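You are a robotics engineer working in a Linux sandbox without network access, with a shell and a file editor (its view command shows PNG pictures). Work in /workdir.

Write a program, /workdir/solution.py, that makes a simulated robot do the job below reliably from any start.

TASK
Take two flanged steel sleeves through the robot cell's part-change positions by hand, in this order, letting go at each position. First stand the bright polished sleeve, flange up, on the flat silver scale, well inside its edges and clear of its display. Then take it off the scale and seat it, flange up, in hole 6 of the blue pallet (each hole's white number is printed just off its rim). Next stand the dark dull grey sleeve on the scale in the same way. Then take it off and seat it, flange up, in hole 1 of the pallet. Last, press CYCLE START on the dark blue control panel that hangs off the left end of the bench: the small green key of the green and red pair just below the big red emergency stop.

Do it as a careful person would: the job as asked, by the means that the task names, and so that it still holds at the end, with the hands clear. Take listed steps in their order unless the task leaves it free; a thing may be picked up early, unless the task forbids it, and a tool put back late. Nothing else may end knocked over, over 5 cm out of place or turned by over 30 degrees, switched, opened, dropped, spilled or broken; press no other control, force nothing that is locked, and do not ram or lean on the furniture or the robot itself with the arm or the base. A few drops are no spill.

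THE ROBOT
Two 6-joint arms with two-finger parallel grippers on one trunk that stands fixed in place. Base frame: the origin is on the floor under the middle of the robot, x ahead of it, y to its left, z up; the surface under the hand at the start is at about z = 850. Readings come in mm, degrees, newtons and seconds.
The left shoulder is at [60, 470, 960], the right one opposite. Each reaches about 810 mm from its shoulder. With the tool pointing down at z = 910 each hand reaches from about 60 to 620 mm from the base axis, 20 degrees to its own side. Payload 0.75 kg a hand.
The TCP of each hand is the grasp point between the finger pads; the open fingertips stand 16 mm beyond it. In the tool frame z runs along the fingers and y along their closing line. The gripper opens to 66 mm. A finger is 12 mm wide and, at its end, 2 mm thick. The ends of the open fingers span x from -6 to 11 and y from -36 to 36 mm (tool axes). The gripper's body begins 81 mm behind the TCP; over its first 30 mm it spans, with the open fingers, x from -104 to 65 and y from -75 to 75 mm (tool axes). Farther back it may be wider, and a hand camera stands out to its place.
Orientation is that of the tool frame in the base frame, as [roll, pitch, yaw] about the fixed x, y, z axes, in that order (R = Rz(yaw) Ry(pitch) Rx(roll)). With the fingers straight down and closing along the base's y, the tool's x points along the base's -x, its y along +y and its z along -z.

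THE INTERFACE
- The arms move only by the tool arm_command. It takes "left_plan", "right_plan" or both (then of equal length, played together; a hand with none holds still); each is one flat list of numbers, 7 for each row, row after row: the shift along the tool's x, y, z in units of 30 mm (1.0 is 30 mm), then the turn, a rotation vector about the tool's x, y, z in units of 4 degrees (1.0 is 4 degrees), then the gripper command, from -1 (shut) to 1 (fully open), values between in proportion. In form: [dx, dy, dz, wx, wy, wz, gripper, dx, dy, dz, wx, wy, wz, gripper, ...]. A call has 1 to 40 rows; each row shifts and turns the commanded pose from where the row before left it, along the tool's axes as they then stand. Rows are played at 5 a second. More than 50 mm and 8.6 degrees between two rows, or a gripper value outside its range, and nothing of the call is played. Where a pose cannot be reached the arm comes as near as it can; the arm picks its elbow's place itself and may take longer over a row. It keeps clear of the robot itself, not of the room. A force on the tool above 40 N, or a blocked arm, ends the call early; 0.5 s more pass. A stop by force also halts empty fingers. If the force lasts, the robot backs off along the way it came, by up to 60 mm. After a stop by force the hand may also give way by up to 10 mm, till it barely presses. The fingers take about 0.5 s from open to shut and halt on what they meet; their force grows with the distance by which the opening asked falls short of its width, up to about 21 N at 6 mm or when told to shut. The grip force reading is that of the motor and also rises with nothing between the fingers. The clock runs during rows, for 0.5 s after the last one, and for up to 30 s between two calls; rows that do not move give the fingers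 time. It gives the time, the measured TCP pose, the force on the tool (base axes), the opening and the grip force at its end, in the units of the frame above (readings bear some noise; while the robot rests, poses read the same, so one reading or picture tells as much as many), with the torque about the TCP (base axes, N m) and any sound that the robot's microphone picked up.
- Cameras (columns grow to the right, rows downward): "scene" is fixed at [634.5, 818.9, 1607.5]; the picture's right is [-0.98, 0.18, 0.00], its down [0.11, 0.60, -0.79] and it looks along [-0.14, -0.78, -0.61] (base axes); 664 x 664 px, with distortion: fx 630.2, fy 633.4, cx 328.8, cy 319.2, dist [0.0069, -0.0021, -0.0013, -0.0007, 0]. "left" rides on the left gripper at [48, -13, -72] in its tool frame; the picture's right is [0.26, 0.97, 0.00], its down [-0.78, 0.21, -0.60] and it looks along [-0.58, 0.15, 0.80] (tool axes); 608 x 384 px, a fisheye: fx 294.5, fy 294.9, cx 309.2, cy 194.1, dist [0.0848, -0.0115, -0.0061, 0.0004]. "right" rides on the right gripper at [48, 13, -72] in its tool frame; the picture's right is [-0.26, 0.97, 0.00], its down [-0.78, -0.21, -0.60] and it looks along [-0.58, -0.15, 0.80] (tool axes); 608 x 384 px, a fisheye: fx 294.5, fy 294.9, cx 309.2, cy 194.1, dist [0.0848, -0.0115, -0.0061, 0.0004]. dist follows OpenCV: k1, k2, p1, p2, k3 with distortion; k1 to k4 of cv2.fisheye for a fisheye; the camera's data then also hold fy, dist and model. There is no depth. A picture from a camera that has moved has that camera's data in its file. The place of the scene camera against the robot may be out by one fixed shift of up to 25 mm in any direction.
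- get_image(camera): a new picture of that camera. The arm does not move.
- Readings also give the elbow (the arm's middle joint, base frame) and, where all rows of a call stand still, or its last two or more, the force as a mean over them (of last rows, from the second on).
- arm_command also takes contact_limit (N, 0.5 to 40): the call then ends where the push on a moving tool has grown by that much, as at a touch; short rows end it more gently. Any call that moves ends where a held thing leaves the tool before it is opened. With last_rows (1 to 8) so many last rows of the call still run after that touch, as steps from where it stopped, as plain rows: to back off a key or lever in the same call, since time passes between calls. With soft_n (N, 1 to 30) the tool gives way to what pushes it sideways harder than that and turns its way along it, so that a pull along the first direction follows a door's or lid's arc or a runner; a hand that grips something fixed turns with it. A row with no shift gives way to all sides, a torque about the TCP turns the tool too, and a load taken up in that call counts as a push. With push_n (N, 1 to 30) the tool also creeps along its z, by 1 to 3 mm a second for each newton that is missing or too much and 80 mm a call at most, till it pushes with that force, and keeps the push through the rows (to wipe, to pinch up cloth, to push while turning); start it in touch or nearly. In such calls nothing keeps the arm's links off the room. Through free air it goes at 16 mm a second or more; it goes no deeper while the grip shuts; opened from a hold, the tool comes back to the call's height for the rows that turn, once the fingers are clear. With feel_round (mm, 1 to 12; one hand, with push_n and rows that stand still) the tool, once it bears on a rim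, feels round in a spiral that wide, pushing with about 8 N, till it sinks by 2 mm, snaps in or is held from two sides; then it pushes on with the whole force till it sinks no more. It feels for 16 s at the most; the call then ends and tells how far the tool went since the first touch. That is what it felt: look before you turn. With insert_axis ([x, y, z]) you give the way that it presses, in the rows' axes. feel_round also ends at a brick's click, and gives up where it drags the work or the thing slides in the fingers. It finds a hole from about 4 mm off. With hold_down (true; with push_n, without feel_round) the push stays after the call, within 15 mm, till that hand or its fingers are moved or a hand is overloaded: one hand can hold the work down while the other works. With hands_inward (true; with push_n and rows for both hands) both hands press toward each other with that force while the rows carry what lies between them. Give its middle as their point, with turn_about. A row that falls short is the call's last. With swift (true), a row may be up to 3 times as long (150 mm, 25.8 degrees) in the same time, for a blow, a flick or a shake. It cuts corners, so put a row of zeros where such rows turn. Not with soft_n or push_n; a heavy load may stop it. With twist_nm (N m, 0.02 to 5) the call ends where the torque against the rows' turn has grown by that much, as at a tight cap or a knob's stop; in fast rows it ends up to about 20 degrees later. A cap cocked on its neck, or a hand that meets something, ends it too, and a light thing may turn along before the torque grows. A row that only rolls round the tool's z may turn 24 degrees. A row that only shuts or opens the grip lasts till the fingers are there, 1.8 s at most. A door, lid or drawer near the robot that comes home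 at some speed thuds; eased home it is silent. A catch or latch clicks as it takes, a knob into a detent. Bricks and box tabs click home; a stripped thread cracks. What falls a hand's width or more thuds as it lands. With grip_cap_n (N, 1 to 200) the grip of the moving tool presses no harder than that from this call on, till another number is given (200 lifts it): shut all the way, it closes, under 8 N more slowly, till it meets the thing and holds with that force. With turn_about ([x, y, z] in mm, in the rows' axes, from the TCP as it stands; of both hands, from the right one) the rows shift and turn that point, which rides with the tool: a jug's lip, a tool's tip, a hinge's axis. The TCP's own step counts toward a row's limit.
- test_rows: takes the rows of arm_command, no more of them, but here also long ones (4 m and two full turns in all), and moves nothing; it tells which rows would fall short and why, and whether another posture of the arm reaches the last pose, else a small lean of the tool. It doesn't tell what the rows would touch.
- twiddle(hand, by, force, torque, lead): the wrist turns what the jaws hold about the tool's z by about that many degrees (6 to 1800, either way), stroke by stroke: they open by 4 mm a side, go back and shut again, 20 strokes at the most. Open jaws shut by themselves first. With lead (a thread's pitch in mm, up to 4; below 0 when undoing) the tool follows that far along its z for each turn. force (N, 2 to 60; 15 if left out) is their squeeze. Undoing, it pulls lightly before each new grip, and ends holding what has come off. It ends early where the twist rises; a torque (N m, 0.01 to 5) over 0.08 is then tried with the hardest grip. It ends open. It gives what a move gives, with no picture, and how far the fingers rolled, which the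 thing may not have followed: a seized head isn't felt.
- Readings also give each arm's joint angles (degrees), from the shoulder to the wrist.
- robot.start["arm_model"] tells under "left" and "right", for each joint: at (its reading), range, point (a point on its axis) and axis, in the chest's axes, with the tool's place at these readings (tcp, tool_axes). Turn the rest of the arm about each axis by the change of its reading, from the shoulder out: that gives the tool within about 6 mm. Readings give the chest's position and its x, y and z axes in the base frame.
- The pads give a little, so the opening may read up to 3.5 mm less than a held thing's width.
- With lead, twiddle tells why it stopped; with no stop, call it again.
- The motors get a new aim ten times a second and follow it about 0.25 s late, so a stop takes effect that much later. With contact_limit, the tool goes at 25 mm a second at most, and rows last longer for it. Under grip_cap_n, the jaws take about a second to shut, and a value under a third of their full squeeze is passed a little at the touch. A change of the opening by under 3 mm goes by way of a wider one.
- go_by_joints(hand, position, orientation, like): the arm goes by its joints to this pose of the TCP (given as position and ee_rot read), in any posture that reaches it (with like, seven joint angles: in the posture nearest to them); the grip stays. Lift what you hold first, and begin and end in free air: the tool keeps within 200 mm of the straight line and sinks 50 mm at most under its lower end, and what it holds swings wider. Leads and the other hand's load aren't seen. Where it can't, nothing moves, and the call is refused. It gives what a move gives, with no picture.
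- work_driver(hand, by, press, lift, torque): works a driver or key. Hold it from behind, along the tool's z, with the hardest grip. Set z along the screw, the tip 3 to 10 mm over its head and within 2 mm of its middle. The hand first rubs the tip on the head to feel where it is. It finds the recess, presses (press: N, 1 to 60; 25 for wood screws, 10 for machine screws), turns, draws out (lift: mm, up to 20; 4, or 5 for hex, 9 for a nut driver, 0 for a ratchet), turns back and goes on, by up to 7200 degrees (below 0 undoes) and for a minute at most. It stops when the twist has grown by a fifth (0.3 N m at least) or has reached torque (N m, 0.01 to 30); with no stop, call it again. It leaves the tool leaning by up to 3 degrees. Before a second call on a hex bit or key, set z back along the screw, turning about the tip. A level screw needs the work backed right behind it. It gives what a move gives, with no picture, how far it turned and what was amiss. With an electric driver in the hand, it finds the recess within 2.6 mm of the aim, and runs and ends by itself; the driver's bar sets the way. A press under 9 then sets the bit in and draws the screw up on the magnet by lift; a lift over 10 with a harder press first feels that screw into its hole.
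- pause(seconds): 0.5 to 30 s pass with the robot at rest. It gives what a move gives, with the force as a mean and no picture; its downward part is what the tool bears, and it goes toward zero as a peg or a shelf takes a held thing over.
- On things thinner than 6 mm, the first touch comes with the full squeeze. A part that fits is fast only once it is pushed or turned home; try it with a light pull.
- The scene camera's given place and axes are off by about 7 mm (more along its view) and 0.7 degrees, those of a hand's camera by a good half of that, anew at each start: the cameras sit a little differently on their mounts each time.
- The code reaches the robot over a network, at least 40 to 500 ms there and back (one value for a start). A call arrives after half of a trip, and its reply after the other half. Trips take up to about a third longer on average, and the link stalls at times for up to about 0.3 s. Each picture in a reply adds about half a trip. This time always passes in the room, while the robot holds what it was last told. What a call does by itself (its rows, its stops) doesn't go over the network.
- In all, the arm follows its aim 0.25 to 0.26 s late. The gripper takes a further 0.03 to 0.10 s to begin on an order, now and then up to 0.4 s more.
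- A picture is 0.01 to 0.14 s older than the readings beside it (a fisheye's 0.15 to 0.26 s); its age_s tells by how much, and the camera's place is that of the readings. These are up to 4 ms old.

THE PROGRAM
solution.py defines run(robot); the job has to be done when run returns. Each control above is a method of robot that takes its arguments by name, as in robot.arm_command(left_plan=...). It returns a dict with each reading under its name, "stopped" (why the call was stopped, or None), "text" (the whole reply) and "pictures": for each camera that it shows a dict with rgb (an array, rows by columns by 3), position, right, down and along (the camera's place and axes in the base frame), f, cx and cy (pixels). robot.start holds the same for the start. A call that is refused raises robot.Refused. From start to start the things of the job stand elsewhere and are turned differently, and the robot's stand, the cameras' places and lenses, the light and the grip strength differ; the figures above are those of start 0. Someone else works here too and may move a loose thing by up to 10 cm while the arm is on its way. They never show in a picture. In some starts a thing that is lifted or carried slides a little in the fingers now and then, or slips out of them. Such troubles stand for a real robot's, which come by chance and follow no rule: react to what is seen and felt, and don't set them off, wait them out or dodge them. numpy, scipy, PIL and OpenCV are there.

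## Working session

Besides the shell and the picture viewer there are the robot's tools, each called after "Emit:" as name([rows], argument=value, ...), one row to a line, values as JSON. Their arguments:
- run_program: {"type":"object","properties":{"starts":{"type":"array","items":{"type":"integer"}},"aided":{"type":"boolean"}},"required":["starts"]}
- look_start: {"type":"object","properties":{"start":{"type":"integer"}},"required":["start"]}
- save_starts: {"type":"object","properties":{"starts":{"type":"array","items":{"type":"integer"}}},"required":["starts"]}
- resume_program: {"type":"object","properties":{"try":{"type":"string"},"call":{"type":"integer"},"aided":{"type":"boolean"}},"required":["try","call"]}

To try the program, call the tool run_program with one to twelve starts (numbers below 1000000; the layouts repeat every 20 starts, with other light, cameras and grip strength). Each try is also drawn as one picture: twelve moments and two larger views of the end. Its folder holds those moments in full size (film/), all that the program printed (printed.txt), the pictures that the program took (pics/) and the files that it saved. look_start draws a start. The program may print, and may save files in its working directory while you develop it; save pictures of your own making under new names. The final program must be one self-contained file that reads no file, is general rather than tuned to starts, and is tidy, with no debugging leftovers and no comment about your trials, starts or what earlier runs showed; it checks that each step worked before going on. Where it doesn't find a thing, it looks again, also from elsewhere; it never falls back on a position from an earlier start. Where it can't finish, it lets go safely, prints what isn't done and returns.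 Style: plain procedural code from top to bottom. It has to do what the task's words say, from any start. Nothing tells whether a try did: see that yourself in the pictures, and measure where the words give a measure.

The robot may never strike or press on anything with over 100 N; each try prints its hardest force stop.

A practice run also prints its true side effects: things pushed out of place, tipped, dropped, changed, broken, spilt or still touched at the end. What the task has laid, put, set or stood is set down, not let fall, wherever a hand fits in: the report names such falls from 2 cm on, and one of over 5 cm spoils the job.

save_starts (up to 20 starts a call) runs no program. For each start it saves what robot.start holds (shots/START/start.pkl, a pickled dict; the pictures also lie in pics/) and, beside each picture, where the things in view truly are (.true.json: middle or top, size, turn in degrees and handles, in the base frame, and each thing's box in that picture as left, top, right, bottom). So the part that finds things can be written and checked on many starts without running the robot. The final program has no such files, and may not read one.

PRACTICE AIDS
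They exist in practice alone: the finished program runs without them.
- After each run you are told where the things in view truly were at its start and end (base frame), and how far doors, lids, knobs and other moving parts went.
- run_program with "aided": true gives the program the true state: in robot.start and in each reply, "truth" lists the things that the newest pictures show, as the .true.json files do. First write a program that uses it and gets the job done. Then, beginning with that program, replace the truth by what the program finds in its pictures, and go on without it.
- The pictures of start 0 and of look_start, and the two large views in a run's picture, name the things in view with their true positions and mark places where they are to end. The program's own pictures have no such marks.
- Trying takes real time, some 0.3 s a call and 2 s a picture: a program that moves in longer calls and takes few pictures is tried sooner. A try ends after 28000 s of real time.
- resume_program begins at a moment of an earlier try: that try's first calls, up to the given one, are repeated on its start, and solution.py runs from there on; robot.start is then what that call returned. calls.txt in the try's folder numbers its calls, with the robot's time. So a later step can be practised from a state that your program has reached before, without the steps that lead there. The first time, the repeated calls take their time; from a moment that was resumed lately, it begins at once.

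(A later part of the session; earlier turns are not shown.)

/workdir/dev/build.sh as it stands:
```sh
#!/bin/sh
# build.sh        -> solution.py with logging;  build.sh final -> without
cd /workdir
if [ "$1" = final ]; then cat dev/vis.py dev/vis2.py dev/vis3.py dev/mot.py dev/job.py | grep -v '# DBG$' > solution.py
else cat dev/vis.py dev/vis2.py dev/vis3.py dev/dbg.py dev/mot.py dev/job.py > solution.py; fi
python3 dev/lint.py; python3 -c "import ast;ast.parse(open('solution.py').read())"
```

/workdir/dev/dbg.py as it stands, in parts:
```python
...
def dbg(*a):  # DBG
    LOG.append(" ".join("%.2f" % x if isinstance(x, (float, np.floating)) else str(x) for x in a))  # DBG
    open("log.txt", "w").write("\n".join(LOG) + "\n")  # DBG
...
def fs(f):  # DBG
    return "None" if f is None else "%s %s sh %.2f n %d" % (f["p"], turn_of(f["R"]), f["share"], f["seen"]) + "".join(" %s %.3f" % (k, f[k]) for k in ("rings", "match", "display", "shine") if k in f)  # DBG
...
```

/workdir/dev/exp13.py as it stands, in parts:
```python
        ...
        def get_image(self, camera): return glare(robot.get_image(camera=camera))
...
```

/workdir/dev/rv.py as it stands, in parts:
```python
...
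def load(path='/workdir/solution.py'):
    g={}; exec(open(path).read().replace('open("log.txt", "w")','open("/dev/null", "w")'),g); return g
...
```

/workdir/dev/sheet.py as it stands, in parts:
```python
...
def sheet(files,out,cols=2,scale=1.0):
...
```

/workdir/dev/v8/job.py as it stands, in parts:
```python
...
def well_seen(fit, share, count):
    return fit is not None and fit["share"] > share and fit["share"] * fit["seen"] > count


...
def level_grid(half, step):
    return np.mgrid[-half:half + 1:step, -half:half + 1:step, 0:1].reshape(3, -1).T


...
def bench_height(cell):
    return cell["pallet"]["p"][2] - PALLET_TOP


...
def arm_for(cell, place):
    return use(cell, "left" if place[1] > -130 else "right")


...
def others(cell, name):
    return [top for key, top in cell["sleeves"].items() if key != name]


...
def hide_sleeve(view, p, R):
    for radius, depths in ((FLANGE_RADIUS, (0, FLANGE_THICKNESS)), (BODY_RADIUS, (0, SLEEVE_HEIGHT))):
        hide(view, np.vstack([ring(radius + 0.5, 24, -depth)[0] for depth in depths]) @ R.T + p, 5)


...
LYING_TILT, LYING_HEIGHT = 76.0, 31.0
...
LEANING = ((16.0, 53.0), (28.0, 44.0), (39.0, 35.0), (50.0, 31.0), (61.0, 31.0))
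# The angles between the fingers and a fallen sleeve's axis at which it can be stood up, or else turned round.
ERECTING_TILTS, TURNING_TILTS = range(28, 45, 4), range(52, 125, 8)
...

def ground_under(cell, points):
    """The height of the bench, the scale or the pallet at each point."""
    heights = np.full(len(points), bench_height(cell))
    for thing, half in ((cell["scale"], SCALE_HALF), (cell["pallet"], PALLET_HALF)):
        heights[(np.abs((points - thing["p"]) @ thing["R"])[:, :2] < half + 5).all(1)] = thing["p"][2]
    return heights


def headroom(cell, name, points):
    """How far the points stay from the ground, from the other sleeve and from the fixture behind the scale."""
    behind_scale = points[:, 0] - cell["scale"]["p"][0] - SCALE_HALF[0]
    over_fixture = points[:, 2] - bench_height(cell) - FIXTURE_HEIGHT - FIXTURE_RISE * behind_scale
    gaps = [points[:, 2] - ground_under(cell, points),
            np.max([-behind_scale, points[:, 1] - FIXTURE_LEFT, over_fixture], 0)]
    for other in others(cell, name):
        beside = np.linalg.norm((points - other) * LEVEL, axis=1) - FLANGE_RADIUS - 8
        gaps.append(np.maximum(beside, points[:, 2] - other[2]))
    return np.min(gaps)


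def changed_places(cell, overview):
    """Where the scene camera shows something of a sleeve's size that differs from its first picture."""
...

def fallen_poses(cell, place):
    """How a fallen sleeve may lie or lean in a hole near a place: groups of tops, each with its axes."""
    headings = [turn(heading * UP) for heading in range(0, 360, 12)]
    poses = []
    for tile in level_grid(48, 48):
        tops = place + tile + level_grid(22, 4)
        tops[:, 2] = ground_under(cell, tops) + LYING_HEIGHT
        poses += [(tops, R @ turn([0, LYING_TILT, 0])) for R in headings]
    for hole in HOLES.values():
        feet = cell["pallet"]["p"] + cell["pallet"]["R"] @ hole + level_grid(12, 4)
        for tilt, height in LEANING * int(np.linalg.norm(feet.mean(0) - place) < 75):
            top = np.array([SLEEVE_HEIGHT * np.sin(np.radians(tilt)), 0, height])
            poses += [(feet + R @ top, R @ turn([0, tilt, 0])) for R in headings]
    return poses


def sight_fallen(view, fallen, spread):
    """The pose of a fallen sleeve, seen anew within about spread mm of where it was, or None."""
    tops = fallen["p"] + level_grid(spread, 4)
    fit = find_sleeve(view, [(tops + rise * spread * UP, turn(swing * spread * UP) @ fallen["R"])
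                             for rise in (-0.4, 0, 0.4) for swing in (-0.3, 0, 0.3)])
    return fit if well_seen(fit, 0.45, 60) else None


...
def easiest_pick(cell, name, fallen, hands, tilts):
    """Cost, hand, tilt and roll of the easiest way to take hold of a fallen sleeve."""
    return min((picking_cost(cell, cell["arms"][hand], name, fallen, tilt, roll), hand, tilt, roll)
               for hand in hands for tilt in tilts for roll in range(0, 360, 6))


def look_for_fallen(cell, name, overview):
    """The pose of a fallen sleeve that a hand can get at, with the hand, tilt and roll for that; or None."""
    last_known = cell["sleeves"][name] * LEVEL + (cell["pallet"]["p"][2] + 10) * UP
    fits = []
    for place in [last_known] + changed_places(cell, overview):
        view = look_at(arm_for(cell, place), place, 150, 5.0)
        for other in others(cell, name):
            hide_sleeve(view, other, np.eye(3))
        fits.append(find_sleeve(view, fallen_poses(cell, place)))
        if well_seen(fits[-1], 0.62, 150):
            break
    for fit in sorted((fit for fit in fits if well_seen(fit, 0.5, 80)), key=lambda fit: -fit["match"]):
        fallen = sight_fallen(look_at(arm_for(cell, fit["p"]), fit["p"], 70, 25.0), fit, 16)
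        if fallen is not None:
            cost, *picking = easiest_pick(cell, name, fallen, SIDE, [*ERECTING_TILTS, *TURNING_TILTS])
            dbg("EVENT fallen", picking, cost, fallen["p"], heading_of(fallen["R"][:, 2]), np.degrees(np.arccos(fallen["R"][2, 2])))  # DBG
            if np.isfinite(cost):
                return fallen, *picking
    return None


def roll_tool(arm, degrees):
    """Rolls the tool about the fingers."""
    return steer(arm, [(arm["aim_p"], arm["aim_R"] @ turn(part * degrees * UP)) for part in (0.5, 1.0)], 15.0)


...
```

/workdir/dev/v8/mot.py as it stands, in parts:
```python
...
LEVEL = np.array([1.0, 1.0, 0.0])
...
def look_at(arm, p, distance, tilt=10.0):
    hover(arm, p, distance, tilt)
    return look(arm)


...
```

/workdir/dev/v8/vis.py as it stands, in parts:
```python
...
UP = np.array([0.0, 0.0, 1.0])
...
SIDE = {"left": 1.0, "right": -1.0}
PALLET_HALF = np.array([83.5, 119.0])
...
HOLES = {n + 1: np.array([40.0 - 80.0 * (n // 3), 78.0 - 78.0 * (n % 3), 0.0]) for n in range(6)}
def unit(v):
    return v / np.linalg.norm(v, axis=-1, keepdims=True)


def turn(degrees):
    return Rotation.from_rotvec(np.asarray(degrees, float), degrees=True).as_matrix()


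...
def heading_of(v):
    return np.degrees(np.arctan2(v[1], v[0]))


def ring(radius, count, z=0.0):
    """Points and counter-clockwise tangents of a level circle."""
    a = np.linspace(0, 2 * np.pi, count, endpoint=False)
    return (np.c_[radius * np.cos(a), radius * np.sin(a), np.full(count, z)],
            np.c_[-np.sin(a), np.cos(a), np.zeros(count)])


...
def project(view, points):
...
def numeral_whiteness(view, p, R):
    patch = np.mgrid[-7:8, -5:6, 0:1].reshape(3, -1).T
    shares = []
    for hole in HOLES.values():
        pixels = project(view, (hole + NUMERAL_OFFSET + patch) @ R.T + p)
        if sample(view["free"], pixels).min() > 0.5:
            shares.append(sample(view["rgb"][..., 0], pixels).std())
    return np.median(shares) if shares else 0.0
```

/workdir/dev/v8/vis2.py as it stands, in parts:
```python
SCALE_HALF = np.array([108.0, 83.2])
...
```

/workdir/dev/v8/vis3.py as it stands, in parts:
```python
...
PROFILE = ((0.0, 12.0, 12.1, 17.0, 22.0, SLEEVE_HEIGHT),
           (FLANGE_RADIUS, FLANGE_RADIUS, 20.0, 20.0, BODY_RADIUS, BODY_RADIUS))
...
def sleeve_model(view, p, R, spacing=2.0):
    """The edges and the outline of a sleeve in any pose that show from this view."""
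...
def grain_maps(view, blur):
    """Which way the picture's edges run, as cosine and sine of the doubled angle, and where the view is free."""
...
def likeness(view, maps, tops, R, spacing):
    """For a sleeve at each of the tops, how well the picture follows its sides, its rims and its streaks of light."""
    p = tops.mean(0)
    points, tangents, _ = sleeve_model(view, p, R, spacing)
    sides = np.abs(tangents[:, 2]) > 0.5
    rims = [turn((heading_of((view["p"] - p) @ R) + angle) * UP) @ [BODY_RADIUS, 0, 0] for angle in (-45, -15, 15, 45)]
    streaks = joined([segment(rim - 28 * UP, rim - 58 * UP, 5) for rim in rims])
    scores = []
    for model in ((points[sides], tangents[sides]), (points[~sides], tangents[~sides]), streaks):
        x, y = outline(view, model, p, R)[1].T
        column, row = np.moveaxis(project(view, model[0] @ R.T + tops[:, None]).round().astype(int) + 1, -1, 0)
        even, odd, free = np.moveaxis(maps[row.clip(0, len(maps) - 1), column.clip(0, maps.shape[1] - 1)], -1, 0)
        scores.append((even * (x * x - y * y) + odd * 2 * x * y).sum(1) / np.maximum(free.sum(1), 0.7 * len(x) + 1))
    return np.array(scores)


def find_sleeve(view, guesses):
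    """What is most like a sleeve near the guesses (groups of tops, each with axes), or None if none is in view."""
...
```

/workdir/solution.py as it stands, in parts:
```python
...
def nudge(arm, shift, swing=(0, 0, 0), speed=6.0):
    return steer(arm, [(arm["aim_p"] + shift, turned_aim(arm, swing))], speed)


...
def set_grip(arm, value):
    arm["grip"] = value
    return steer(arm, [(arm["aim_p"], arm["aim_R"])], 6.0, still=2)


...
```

View /workdir/dev/z.png

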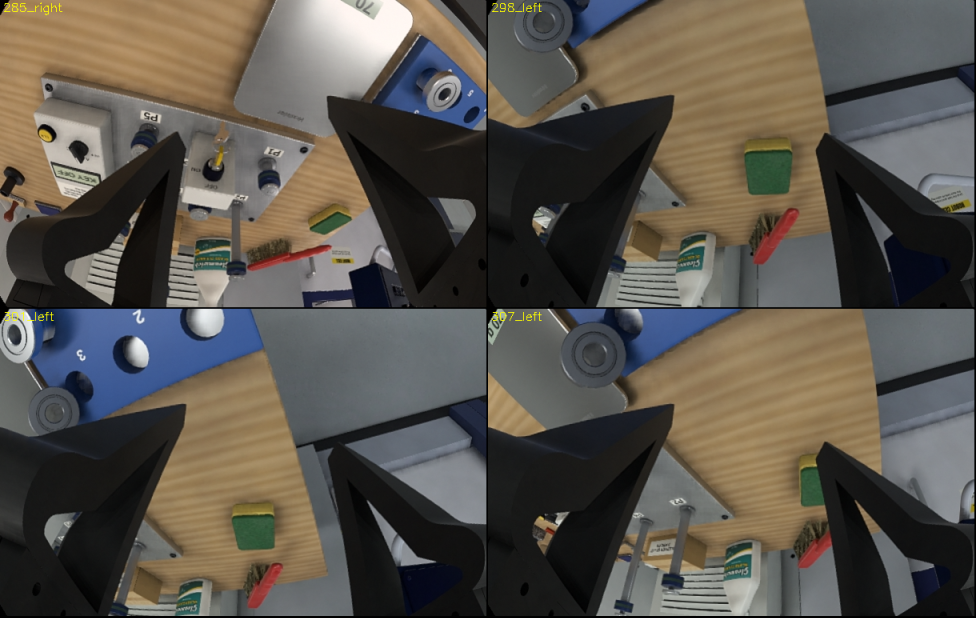

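```bash
cd /workdir && python3 - <<'EOF'
s=open('dev/job.py').read()
s=s.replace('''# The angles between the fingers and a fallen''','''# Points on the underside of a sleeve whose axis leans toward x, ring by ring from its top to its foot.
UNDERSIDE = np.array([[np.interp(depth, *PROFILE) * turn(angle * UP)[:, 0] - depth * UP for angle in range(-50, 51, 25)]
                      for depth in (0, 12, 24, 36, 49, 62)])
# The angles between the fingers and a fallen''')
old=s[s.index('def ground_under'):s.index('def headroom')]
s=s.replace(old,'''def ground_under(cell, points, margin):
    """The height of the bench, the scale or the pallet at each point, or within margin of it."""
    heights = np.full(points.shape[:-1], bench_height(cell))
    for thing, half in ((cell["scale"], SCALE_HALF), (cell["pallet"], PALLET_HALF)):
        heights[(np.abs((points - thing["p"]) @ thing["R"])[..., :2] < half + margin).all(-1)] = thing["p"][2]
    return heights


''')
s=s.replace('points[:, 2] - ground_under(cell, points),','points[:, 2] - ground_under(cell, points, 5),')
old=s[s.index('def fallen_poses'):s.index('    for hole in HOLES.values():\n        feet')]
s=s.replace(old,'''def resting_tops(cell, places, R):
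    """Over which of the places, and how high, the top of a sleeve with these axes is when both its ends bear."""
    underside = UNDERSIDE @ R.T
    heights = (ground_under(cell, places[:, None, None] + underside, 1) - underside[..., 2]).max(2)
    both_bear = np.abs(heights[:, :4].max(1) - heights[:, 4:].max(1)) < 6
    return np.c_[places[:, :2], heights.max(1)][both_bear]


def fallen_poses(cell, place):
    """How a sleeve may lie, or lean on an edge or in a hole, near a place: groups of tops, each with its axes."""
    headings = [turn(heading * UP) for heading in range(0, 360, 12)]
    leans = [R @ turn([0, LYING_TILT + more, 0]) for R in headings for more in range(-48, 37, 12)]
    poses = [(resting_tops(cell, place + tile + level_grid(22, 4), R), R) for tile in level_grid(48, 48) for R in leans]
    poses = [(tops, R) for tops, R in poses if len(tops)]
''')
old=s[s.index('def look_for_fallen'):s.index('def roll_tool')]
s=s.replace(old,'''def places_to_search(cell, name, overview):
    """Where a lost sleeve was last known, the places round that and those that have changed, the nearest first."""
    last_known = cell["sleeves"][name] * LEVEL + (cell["pallet"]["p"][2] + 10) * UP
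    places = [last_known]
    for place in changed_places(cell, overview) + list(last_known + ring(110.0, 6)[0]):
        if all(np.linalg.norm(place - other) > 35 for other in places):
            places.append(place)
    return sorted(places, key=lambda place: np.linalg.norm(place - last_known))


def look_for_fallen(cell, name, overview):
    """The pose of a fallen sleeve that a hand can get at, with the hand, tilt and roll for that; or None."""
    fits = []
    for place in places_to_search(cell, name, overview):
        view = look_at(arm_for(cell, place), place, 150, 5.0)
        for other in others(cell, name):
            hide_sleeve(view, other, np.eye(3))
        fits.append(find_sleeve(view, fallen_poses(cell, place)))
        if well_seen(fits[-1], 0.5, 150) and fits[-1]["match"] > 1.05:
            break
    for fit in sorted((fit for fit in fits if well_seen(fit, 0.5, 80)), key=lambda fit: -fit["match"]):
        fallen = sight_fallen(look_at(arm_for(cell, fit["p"]), fit["p"], 70, 25.0), fit, 16)
        if fallen is not None and fallen["match"] > 0.8:
            cost, *picking = easiest_pick(cell, name, fallen, SIDE, [*ERECTING_TILTS, *TURNING_TILTS])
            dbg("EVENT fallen", picking, cost, fallen["p"], heading_of(fallen["R"][:, 2]), np.degrees(np.arccos(fallen["R"][2, 2])))  # DBG
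            if np.isfinite(cost):
                return fallen, *picking
    return None


''')
open('dev/job.py','w').write(s)
EOF
cat dev/vis.py dev/vis2.py dev/vis3.py dev/dbg.py dev/mot.py dev/job.py > dev/work.py
grep -n "^pallet\|^scale\|look" runs/043_start313/log.txt | sed -n '28,52p' | cut -c1-120
cat > dev/t35.py <<'EOF'
import os; os.environ['OMP_NUM_THREADS']='1'
import sys; sys.path.insert(0,'/workdir/dev')
from rv import *
import numpy as np,time
g=load('/workdir/dev/work.py'); globals().update({k:g[k] for k in ('turn','find_sleeve','fallen_poses','UP','project','sleeve_model','fs','hide_sleeve','heading_of','likeness','grain_maps')})
cell=dict(pallet=dict(p=np.array([340.1,78.7,878.9]),R=np.eye(3)),scale=dict(p=np.array([349.6,-149.2,869.7]),R=np.eye(3)))
ims=[]
for n in map(int,sys.argv[1:]):
    v=view(g,'runs/043_start313',n); hide_sleeve(v,np.array([299.6,.8,918.2]),np.eye(3))
    t=time.time(); P=fallen_poses(cell,np.array([400.,-30,889])); t1=time.time()-t
    f=find_sleeve(v,P)
    im=cv2.imread(v['file'])
    if f:
        print(n,len(P),sum(len(p[0]) for p in P),fs(f),'head %.0f tilt %.0f'%(heading_of(f['R'][:,2]),np.degrees(np.arccos(f['R'][2,2]))),'mid',f['p']-31*f['R'][:,2],'%.1f %.1fs'%(t1,time.time()-t),100*likeness(v,grain_maps(v,0.5),f['p'][None],f['R'],2.0).T)
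        for x,y in project(v,sleeve_model(v,f['p'],f['R'],3.0)[0]@f['R'].T+f['p']): cv2.circle(im,(int(round(x)),int(round(y))),1,(0,0,255),-1)
    ims.append(im)
sheet(ims,'/workdir/dev/z.png',2,0.8)
EOF
python3 dev/t35.py 34 37 38 39
```

```text
181:  [look 23 right]
198:pallet scene [340.3  79.2 879.4] [0.5 0.1 0.2] sh 0.77 n 276
199:  [look 24 right]
200:pallet right [340.4  76.9 877.8] [-0.7 -0.5  0.8] sh 0.87 n 258
201:  [look 25 right]
202:scale [ 350.  -148.   870.3] [ 0.6 -0.7  0. ] sh 0.94 n 196 match 0.816 display 0.068
204:  [look 26 left]
205:pallet left [338.2  77.6 879.2] [-0.6  0.9 -0.2] sh 0.83 n 247
208:  [look 27 left]
210:  [look 28 left]
211:  [look 29 left]
212:  [look 30 left]
213:  [look 31 left]
215:  [look 32 left]
216:  [look 33 right]
218:  [look 34 left]
220:  [look 35 left]
222:  [look 36 left]
224:  [look 37 left]
226:  [look 38 left]
228:  [look 39 left]
230:  [look 40 left]
233:  [look 41 left]
235:pallet scene [340.3  79.2 879.3] [0.5 0.  0.2] sh 0.77 n 276
236:  [look 42 right]
34 1003 51386 [389.4 -20.5 910.4] [-44.8  46.   82.8] sh 0.67 n 319 match 0.777 head 90 tilt 58 mid [389.4 -46.8 894. ] 0.8 2.6s [[69.3 70.5 11. ]]
37 1003 51386 [372.7 -52.8 895.8] [-1.6 81.4  1.8] sh 0.34 n 166 match 0.566 head 2 tilt 81 mid [342.1 -53.9 891.2] 0.8 1.7s [[41.1 22.9 25.5]]
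38 1003 51386 [388.  -21.6 910.3] [-44.8  44.6  82. ] sh 0.68 n 289 match 0.697 head 90 tilt 57 mid [388.1 -47.7 893.6] 0.8 2.7s [[53.7 70.5  1.5]]
39 1003 51386 [390.2 -22.3 909.8] [-72.7  28.3 122.9] sh 0.28 n 303 match 0.621 head 139 tilt 62 mid [410.7 -40.4 895.1] 0.8 2.4s [[34.3 33.7 42.8]]
```

View /workdir/dev/z.png

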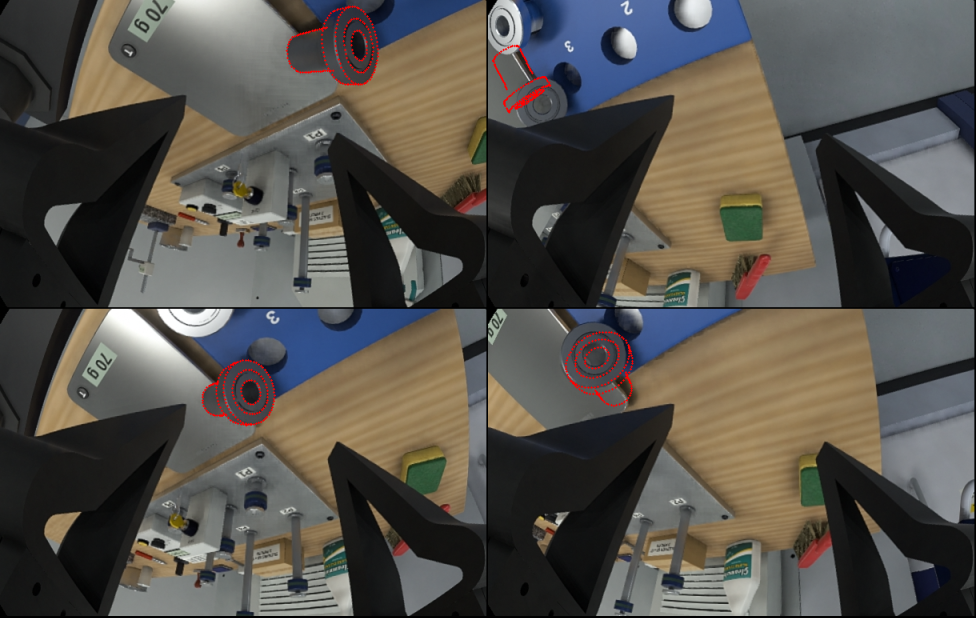

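```bash
cd /workdir && python3 - <<'EOF'
s=open('dev/vis3.py').read()
s=s.replace('''    """For a sleeve at each of the tops, how well the picture follows its sides, its rims and its streaks of light."""
''','''    """For a sleeve at each of the tops, how well the picture follows its sides, its rims and its streaks of light.

    The more it is seen end on, the more its rims stand in for the other two."""
''')
s=s.replace('''    return np.array(scores)
''','''    end_on = np.interp(abs(unit(view["p"] - p) @ R[:, 2]), (0.45, 0.85), (0, 1))
    return (1 - end_on) * np.array(scores) + end_on * scores[1]
''')
open('dev/vis3.py','w').write(s)
s=open('dev/t35.py').read()
s=s.replace("P=fallen_poses(cell,np.array([400.,-30,889]))","pl=v['tool_p']+v['tool_R']@[-22,0,150]; P=fallen_poses(cell,np.array([400.,-30,889]) if n in (34,37,38,39) else pl*[1,1,0]+[0,0,889])").replace("2,0.8","3,0.62")
open('dev/t35.py','w').write(s)
EOF
cat dev/vis.py dev/vis2.py dev/vis3.py dev/dbg.py dev/mot.py dev/job.py > dev/work.py
sed -n '256,268p;339,350p' runs/043_start313/log.txt | grep look | tr '\n' ' '; echo; python3 dev/t35.py 34 37 38 39 33 35 36 53 54 | cut -c1-170
```

```text
  [look 52 left]   [look 53 left]   [look 54 left]   [look 55 left]   [look 56 left]   [look 57 left]   [look 58 left]   [look 92 left]   [look 93 left]   [look 94 left]   [look 95 left]   [look 96 left]   [look 97 left] 
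34 1003 51386 [389.4 -20.5 910.4] [-44.8  46.   82.8] sh 0.67 n 319 match 0.882 head 90 tilt 58 mid [389.4 -46.8 894. ] 0.8 2.6s [[69.5 70.5 21.5]]
37 1003 51386 [389.6   8.8 933.8] [-5.5 15.1 68.4] sh 0.47 n 158 match 0.673 head 54 tilt 15 mid [384.9   2.2 903.9] 0.8 1.7s [[36.4 30.6 19.8]]
38 1003 51386 [388.  -21.6 910.3] [-44.8  44.6  82. ] sh 0.68 n 289 match 1.256 head 90 tilt 57 mid [388.1 -47.7 893.6] 0.8 2.7s [[67.3 70.5 57.4]]
39 1003 51386 [387.  -21.7 909.9] [-44.   44.   80.2] sh 0.82 n 235 match 1.578 head 89 tilt 57 mid [386.6 -47.6 892.9] 0.8 2.4s [[75.7 75.7 75.7]]
33 631 42097 [ 400.  -243.6  882.2] [-57.4  53.2  81.4] sh 0.27 n 325 match 0.529 head 95 tilt 71 mid [ 402.4 -272.8  871.9] 0.8 2.3s [[29.  25.8 35.9]]
35 872 48777 [242.6 -31.9 897.2] [ 128.1    3.1 -123.7] sh 0.47 n 142 match 0.739 head -177 tilt 92 mid [273.6 -30.4 898.3] 0.8 2.4s [[35.1 26.7 31.9]]
36 370 40549 [586.3 162.7 891. ] [  94.4   14.3 -135.5] sh 0.21 n 262 match 0.379 head -163 tilt 70 mid [614.  171.4 880.3] 0.8 1.8s [[19.8 18.3 16.9]]
53 865 49123 [269.5 -33.5 922.5] [ 53.2  53.2 -80. ] sh 0.46 n 151 match 0.738 head -91 tilt 68 mid [270.   -4.8 911. ] 0.8 2.3s [[53.  31.8 27.4]]
54 371 40488 [589.8 162.4 885.8] [ 110.8    7.3 -139.2] sh 0.20 n 267 match 0.303 head -175 tilt 77 mid [619.9 165.1 878.9] 0.8 1.9s [[17.4 15.6 10.1]]
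```

View /workdir/dev/z.png

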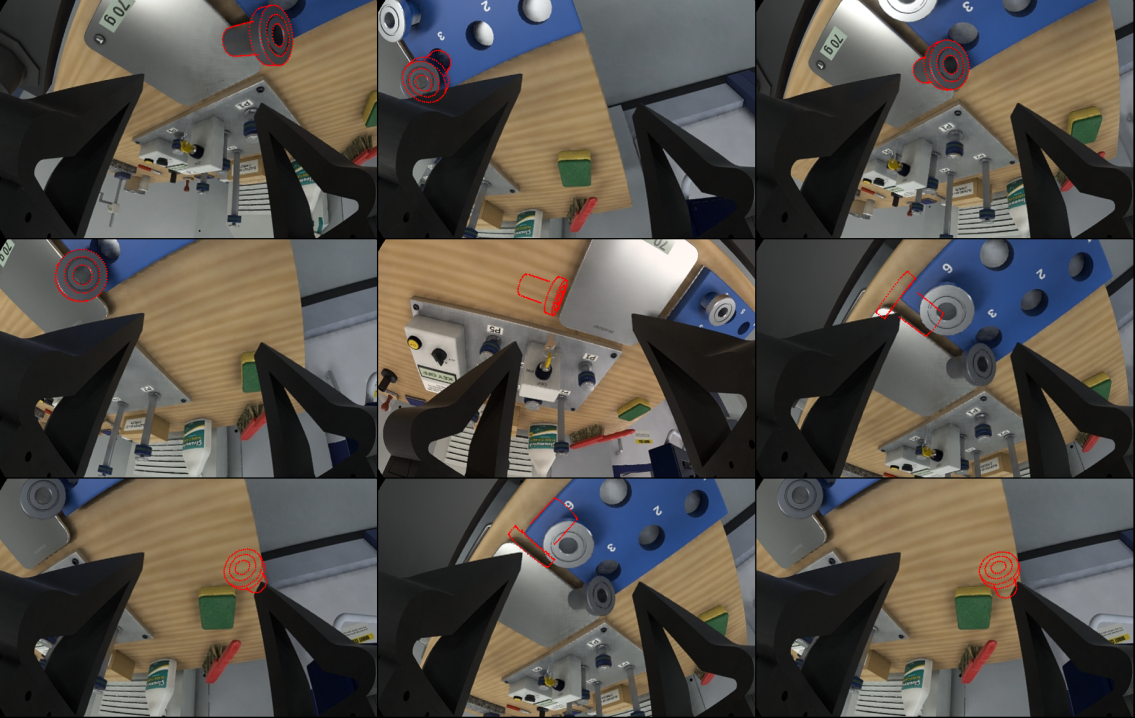

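```bash
cd /workdir && cat dev/exp12.py dev/ev2.sh; for d in runs/043_*; do echo $d $(grep -c "left the tool" $d/log.txt) $(grep -c "^pallet scene" $d/log.txt) $(grep -c "held by side" $d/log.txt) $(grep -c "PUT BACK" $d/log.txt) $(grep "^short" $d/log.txt | cut -c7- | tr '\n' ' '); done; grep -n "PLAN\|NOW\|EVENT\|STOPPED\|PUT BACK" runs/043_start327/log.txt runs/043_start243/log.txt | cut -c15-190
```

```text
def run(robot):
    cell = dict(robot=robot, arms={hand: make_arm(robot, hand) for hand in SIDE}, scene_shift=np.zeros(3), sleeves={}, mishaps=[], set_at={})
    survey(cell)
    rng = np.random.default_rng(int(abs(robot.start["pictures"]["scene"]["position"][0]) * 10))
    def truth(s):
        r = robot.get_image(camera="scene")
        t = [(t["name"][0], t["centre"], t["tilt"]) for t in r["truth"] if "sleeve" in t["name"]]
        dbg("EVENT truth", s, t)
    name = "polished"
    for attempt in range(4):
        hand = "left" if rng.uniform() < 0.7 else "right"
        dist = {h: np.linalg.norm((cell["sleeves"][name] - a["shoulder"]) * LEVEL) for h, a in cell["arms"].items()}
        if dist[hand] > 640: hand = min(dist, key=dist.get)
        arm = use(cell, hand)
        if not grasp(cell, arm, name, min(45, max(30.0, tilt_to_reach(arm, cell["sleeves"][name], LOADED_REACH)))):
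            survey(cell); continue
        for _ in range(200):
            if hand == "left": spot = cell["pallet"]["p"] + [rng.uniform(-45, 45), rng.uniform(-90, 50), 62]
            else: spot = cell["scale"]["p"] + [rng.uniform(-10, 30), rng.uniform(-20, 40), 62]
            if np.linalg.norm((spot - arm["shoulder"]) * LEVEL) < 590 and all(np.linalg.norm((spot - o) * LEVEL) > 100 for o in others(cell, name)):
                break
        if carry(cell, arm, name, spot):
            a = np.radians(rng.uniform(-50, 40) if hand == "left" else rng.uniform(-10, 60))
            nudge(arm, (-8 if hand == "left" else -20) * UP, 38 * np.array([-np.sin(a), np.cos(a), 0]), 14.0)
        set_grip(arm, 1.0); arm["held"] = None
        cell["sleeves"][name] = arm["p"]
        nudge(arm, 50 * UP, speed=15.0)
        park(arm); truth("dropped")
        cell["mishaps"] = []
        try:
            survey(cell)
        except Unfinished as e:
            print(e); truth("failed"); break
        truth("after")
    clear_hands(cell)
#!/bin/sh
for d in "$@"; do echo "== $d"; grep -n "EVENT\|STOPPED\|SHORT" $d/log.txt | sed "s/EVENT //; s/  */ /g; s/\[ /[/g; s/ \]/]/g; s/\.0\([],]\)/\1/g; s/'//g; s/stopped in row [0-9]* //" | cut -c1-105; done
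runs/043_start242 0 1 0 0 0.44 -0.22 -4.21 -0.29 -0.99 0.08 -0.13
runs/043_start243 3 5 1 0 0.61 -0.96 -2.87 -0.36 -0.60 -0.13 -0.41
runs/043_start261 0 1 0 0 1.25 -1.03 -4.42 0.43 -0.88 0.05 -0.25
runs/043_start266 0 2 0 0 0.79 -0.69 -2.68 0.70 -0.67 0.31
runs/043_start276 1 2 0 0 0.85 -0.53 -0.97 -0.62 -0.48 -0.27
runs/043_start280 0 2 0 0 0.01 -0.89 -4.38 -0.33 -1.28 -0.51 -0.75
runs/043_start313 1 9 0 0 0.43 -0.36 -2.51 0.53
runs/043_start327 1 4 1 0 0.50 2.13 -3.08 0.67 -0.42 -0.47 0.06 -0.53
runs/043_start331 0 1 0 0 0.27 -1.35 18.97 16.59 -1.30 0.68 -1.33 -1.40 -0.98
runs/043_start354 0 1 0 0 -0.67 17.10 -1.21 -2.78 -0.25
runs/043_start358 0 1 0 0 0.19 -0.53 0.15 0.53 -0.57 -0.78 0.34
runs/043_start5020 0 2 0 0 0.27 -2.08 -2.57 -0.07 -1.51 0.06 -0.46
327/log.txt:1:EVENT glared []
327/log.txt:19:PLAN polished [512.1 110.5 910. ] bench -> left 30.00 [392.5 -20.2 939.8] pallet None
327/log.txt:55:NOW polished True [395.1 -23.2 939.8] pallet
327/log.txt:56:PLAN polished [395.1 -23.2 939.8] pallet -> right 22.00 [ 416.6 -212.5  930.1] scale None
327/log.txt:90:NOW polished True [ 416.5 -210.8  929.3] scale
327/log.txt:91:PLAN polished [ 416.5 -210.8  929.3] scale -> right 15.00 [352.4 -59.  917.8] 6 None
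327/log.txt:137:NOW polished True [353.8 -58.2 917.4] 6
327/log.txt:138:PLAN dull [607.6  74.6 910. ] bench -> left 45.00 [432.5 -20.4 939.8] pallet None
327/log.txt:140:EVENT slide [-78.  30.  -0.] 80.51 True 57.50
327/log.txt:156:NOW dull True [529.2 104.2 909.2] bench
327/log.txt:157:PLAN dull [529.2 104.2 909.2] bench -> left 31.00 [392.7  18.8 939.8] pallet None
327/log.txt:195:NOW dull True [396.   17.2 939.9] pallet
327/log.txt:196:PLAN dull [396.   17.2 939.9] pallet -> right 31.00 [ 416.6 -212.5  930.1] scale None
327/log.txt:235:NOW dull True [ 400.9 -212.4  928.2] scale
327/log.txt:236:PLAN dull [ 400.9 -212.4  928.2] scale -> right 35.00 [392.7  18.8 939.8] pallet None
327/log.txt:258:STOPPED stopped in row 2 (right hand): the held thing left the tool; the commanded pose is now the [ 402.1 -206.7 1002.6] [0.3 1.4 1. ]
327/log.txt:261:NOW dull False [ 402.1 -206.7 1002.6] bench
327/log.txt:293:EVENT fallen ['right', 92, 354] 55.88 [ 478.4 -156.7  893.7] 38.99 76.75
327/log.txt:315:EVENT laying 75.49 270
327/log.txt:318:EVENT held by side [ 417.5 -240.5  966.9] [ 59.6  56.5 -73.7] sh 0.62 n 132 match 0.979
327/log.txt:330:EVENT  true [('p', [351.0, -56.0, 889.0], 0), ('d', [419.0, -202.0, 892.0], 76)] tool tilt 15.73 open 56.20
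327/log.txt:331:EVENT placed True
327/log.txt:354:EVENT fallen ['right', 36, 0] 8.89 [ 422.3 -233.8  893.5] -90.53 75.82
327/log.txt:390:EVENT  true [('p', [351.0, -56.0, 889.0], 0), ('d', [420.0, -210.0, 899.0], 1)] tool tilt 38.20 open 55.60
327/log.txt:391:EVENT placed True
327/log.txt:409:PLAN dull [ 419.6 -213.2  929.1] scale -> right 31.00 [392.6  18.5 939.3] pallet None
327/log.txt:449:NOW dull True [395.   20.1 939.7] pallet
327/log.txt:450:PLAN dull [395.   20.1 939.7] pallet -> left 22.00 [433.   96.3 917.3] 1 None
327/log.txt:497:NOW dull True [435.4  94.9 915.7] 1
327/log.txt:556:STOPPED stopped in row 2 (left hand): the force on the tool passed its limit at 40 N (the readings [ 817.9  321.8 1114.7] [11.3 -1.7  3.8]
243/log.txt:1:EVENT glared ['scene']
243/log.txt:19:PLAN polished [459.9 150.  908.9] bench -> left 16.00 [337.1   0.7 938.1] pallet None
243/log.txt:42:PLAN polished [528.6  91.6 909.9] bench -> left 31.00 [337.1   1.  938.4] pallet None
243/log.txt:61:STOPPED stopped in row 1 (left hand): the held thing left the tool; the commanded pose is now the  [531.2  87.9 933.6] [-0.1 -0.6 -0.1]
243/log.txt:62:NOW polished False [531.   87.7 932.5] bench
243/log.txt:78:PLAN polished [534.7  86.7 907.1] bench -> left 34.00 [337.1   1.  938.4] pallet None
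243/log.txt:95:STOPPED stopped in row 2 (left hand): the held thing left the tool; the commanded pose is now the  [537.8  84.7 934.3] [ 7.  -5.1  3.5]
243/log.txt:98:NOW polished False [537.8  84.7 934.3] bench
243/log.txt:114:PLAN polished [538.8  86.1 907.8] bench -> left 35.00 [336.9   0.8 938.1] pallet None
243/log.txt:138:STOPPED stopped in row 3 (left hand): the held thing left the tool; the commanded pose is now the  [540.5  84.6 999.6] [-5.5  3.9 -3.3]
243/log.txt:141:NOW polished False [540.5  84.6 999.6] bench
243/log.txt:157:PLAN polished [549.7  85.3 906.7] bench -> left 37.00 [336.9   0.7 938. ] pallet None
243/log.txt:200:NOW polished True [339.7  -0.8 937.9] pallet
243/log.txt:201:PLAN polished [339.7  -0.8 937.9] pallet -> right 18.00 [ 361.3 -191.7  927.8] scale None
243/log.txt:235:NOW polished True [ 363.  -191.5  927.2] scale
243/log.txt:236:PLAN polished [ 363.  -191.5  927.2] scale -> right 15.00 [297.  -38.4 916. ] 6 None
243/log.txt:282:NOW polished True [298.5 -37.5 915.1] 6
243/log.txt:283:PLAN dull [605.8  80.1 908.7] bench -> left 43.00 [336.7  78.7 938. ] pallet None
243/log.txt:285:EVENT slide [-66.  42.  -0.] 77.75 True 96.50
243/log.txt:301:NOW dull True [540.7 122.4 907.4] bench
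243/log.txt:302:PLAN dull [540.7 122.4 907.4] bench -> left 30.00 [336.7  78.7 938. ] pallet None
243/log.txt:340:NOW dull True [339.6  76.8 937.6] pallet
243/log.txt:341:PLAN dull [339.6  76.8 937.6] pallet -> right 37.00 [ 361.3 -191.7  927.8] scale None
243/log.txt:370:EVENT held by side [ 358.  -191.9  987. ] [  4.9  -6.3 -34.9] sh 0.67 n 245 match 0.841
243/log.txt:385:NOW dull True [ 363.4 -191.4  925.9] scale
243/log.txt:386:PLAN dull [ 363.4 -191.4  925.9] scale -> right 28.00 [336.8  39.7 938. ] pallet None
243/log.txt:424:NOW dull True [337.3  41.5 938.2] pallet
243/log.txt:425:PLAN dull [337.3  41.5 938.2] pallet -> left 15.00 [376.7 117.7 916. ] 1 None
243/log.txt:470:NOW dull True [377.4 116.9 915.5] 1
243/log.txt:507:STOPPED stopped in row 2 (left hand): the force on the tool passed its limit at 40 N (the readings [ 815.8  389.2 1120.2] [-8.6  2.5  0. ]
```

```bash
cd /workdir && python3 - <<'EOF'
import pickle
P=pickle.load(open('/workdir/shots/313/start.pkl','rb'))['pictures']['scene']['position']
open('/workdir/dev/exp14.py','w').write('''

plain_run, plain_carry, plain_survey = run, carry, survey
DROPS = dict(left=3)


def truth(cell, s):
    t = [(t["name"][0], t["centre"], t["tilt"]) for t in cell["robot"].get_image(camera="scene")["truth"] if "sleeve" in t["name"]]
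    dbg("EVENT truth", s, t)


def survey(cell):
    if cell["sleeves"]: truth(cell, "before survey")
    plain_survey(cell)


def press_cycle_start(cell):
    pass


def carry(cell, arm, name, spot):
    rng = DROPS["rng"]
    way = np.linspace(arm["p"], spot, 60)
    edge = np.abs((np.abs((way - cell["pallet"]["p"]) @ cell["pallet"]["R"])[:, :2] - PALLET_HALF).max(1) - 12) < 16
    if DROPS["left"] and edge.any() and rng.uniform() < (0.4 if name == "polished" else 0.8):
        DROPS["left"] -= 1
        if plain_carry(cell, arm, name, way[rng.choice(np.flatnonzero(edge))]):
            nudge(arm, 0 * UP, rng.normal(0, 7, 3) * LEVEL, 14.0)
        dbg("EVENT drop", name, arm["hand"], arm["p"] - cell["pallet"]["p"])
        set_grip(arm, 1.0)
        return False
    return plain_carry(cell, arm, name, spot)


def run(robot):
    at = np.array(robot.start["pictures"]["scene"]["position"], float)
    DROPS["rng"] = np.random.default_rng(int(abs(at[0]) * 10))
    DROPS["left"] = 0 if np.linalg.norm(at - %r) < 0.5 else 3
    plain_run(robot)
'''%([float(x) for x in P],))
EOF
sh dev/build.sh && cat dev/exp14.py >> solution.py && python3 -c "import solution"
```

```text
(no output)
```

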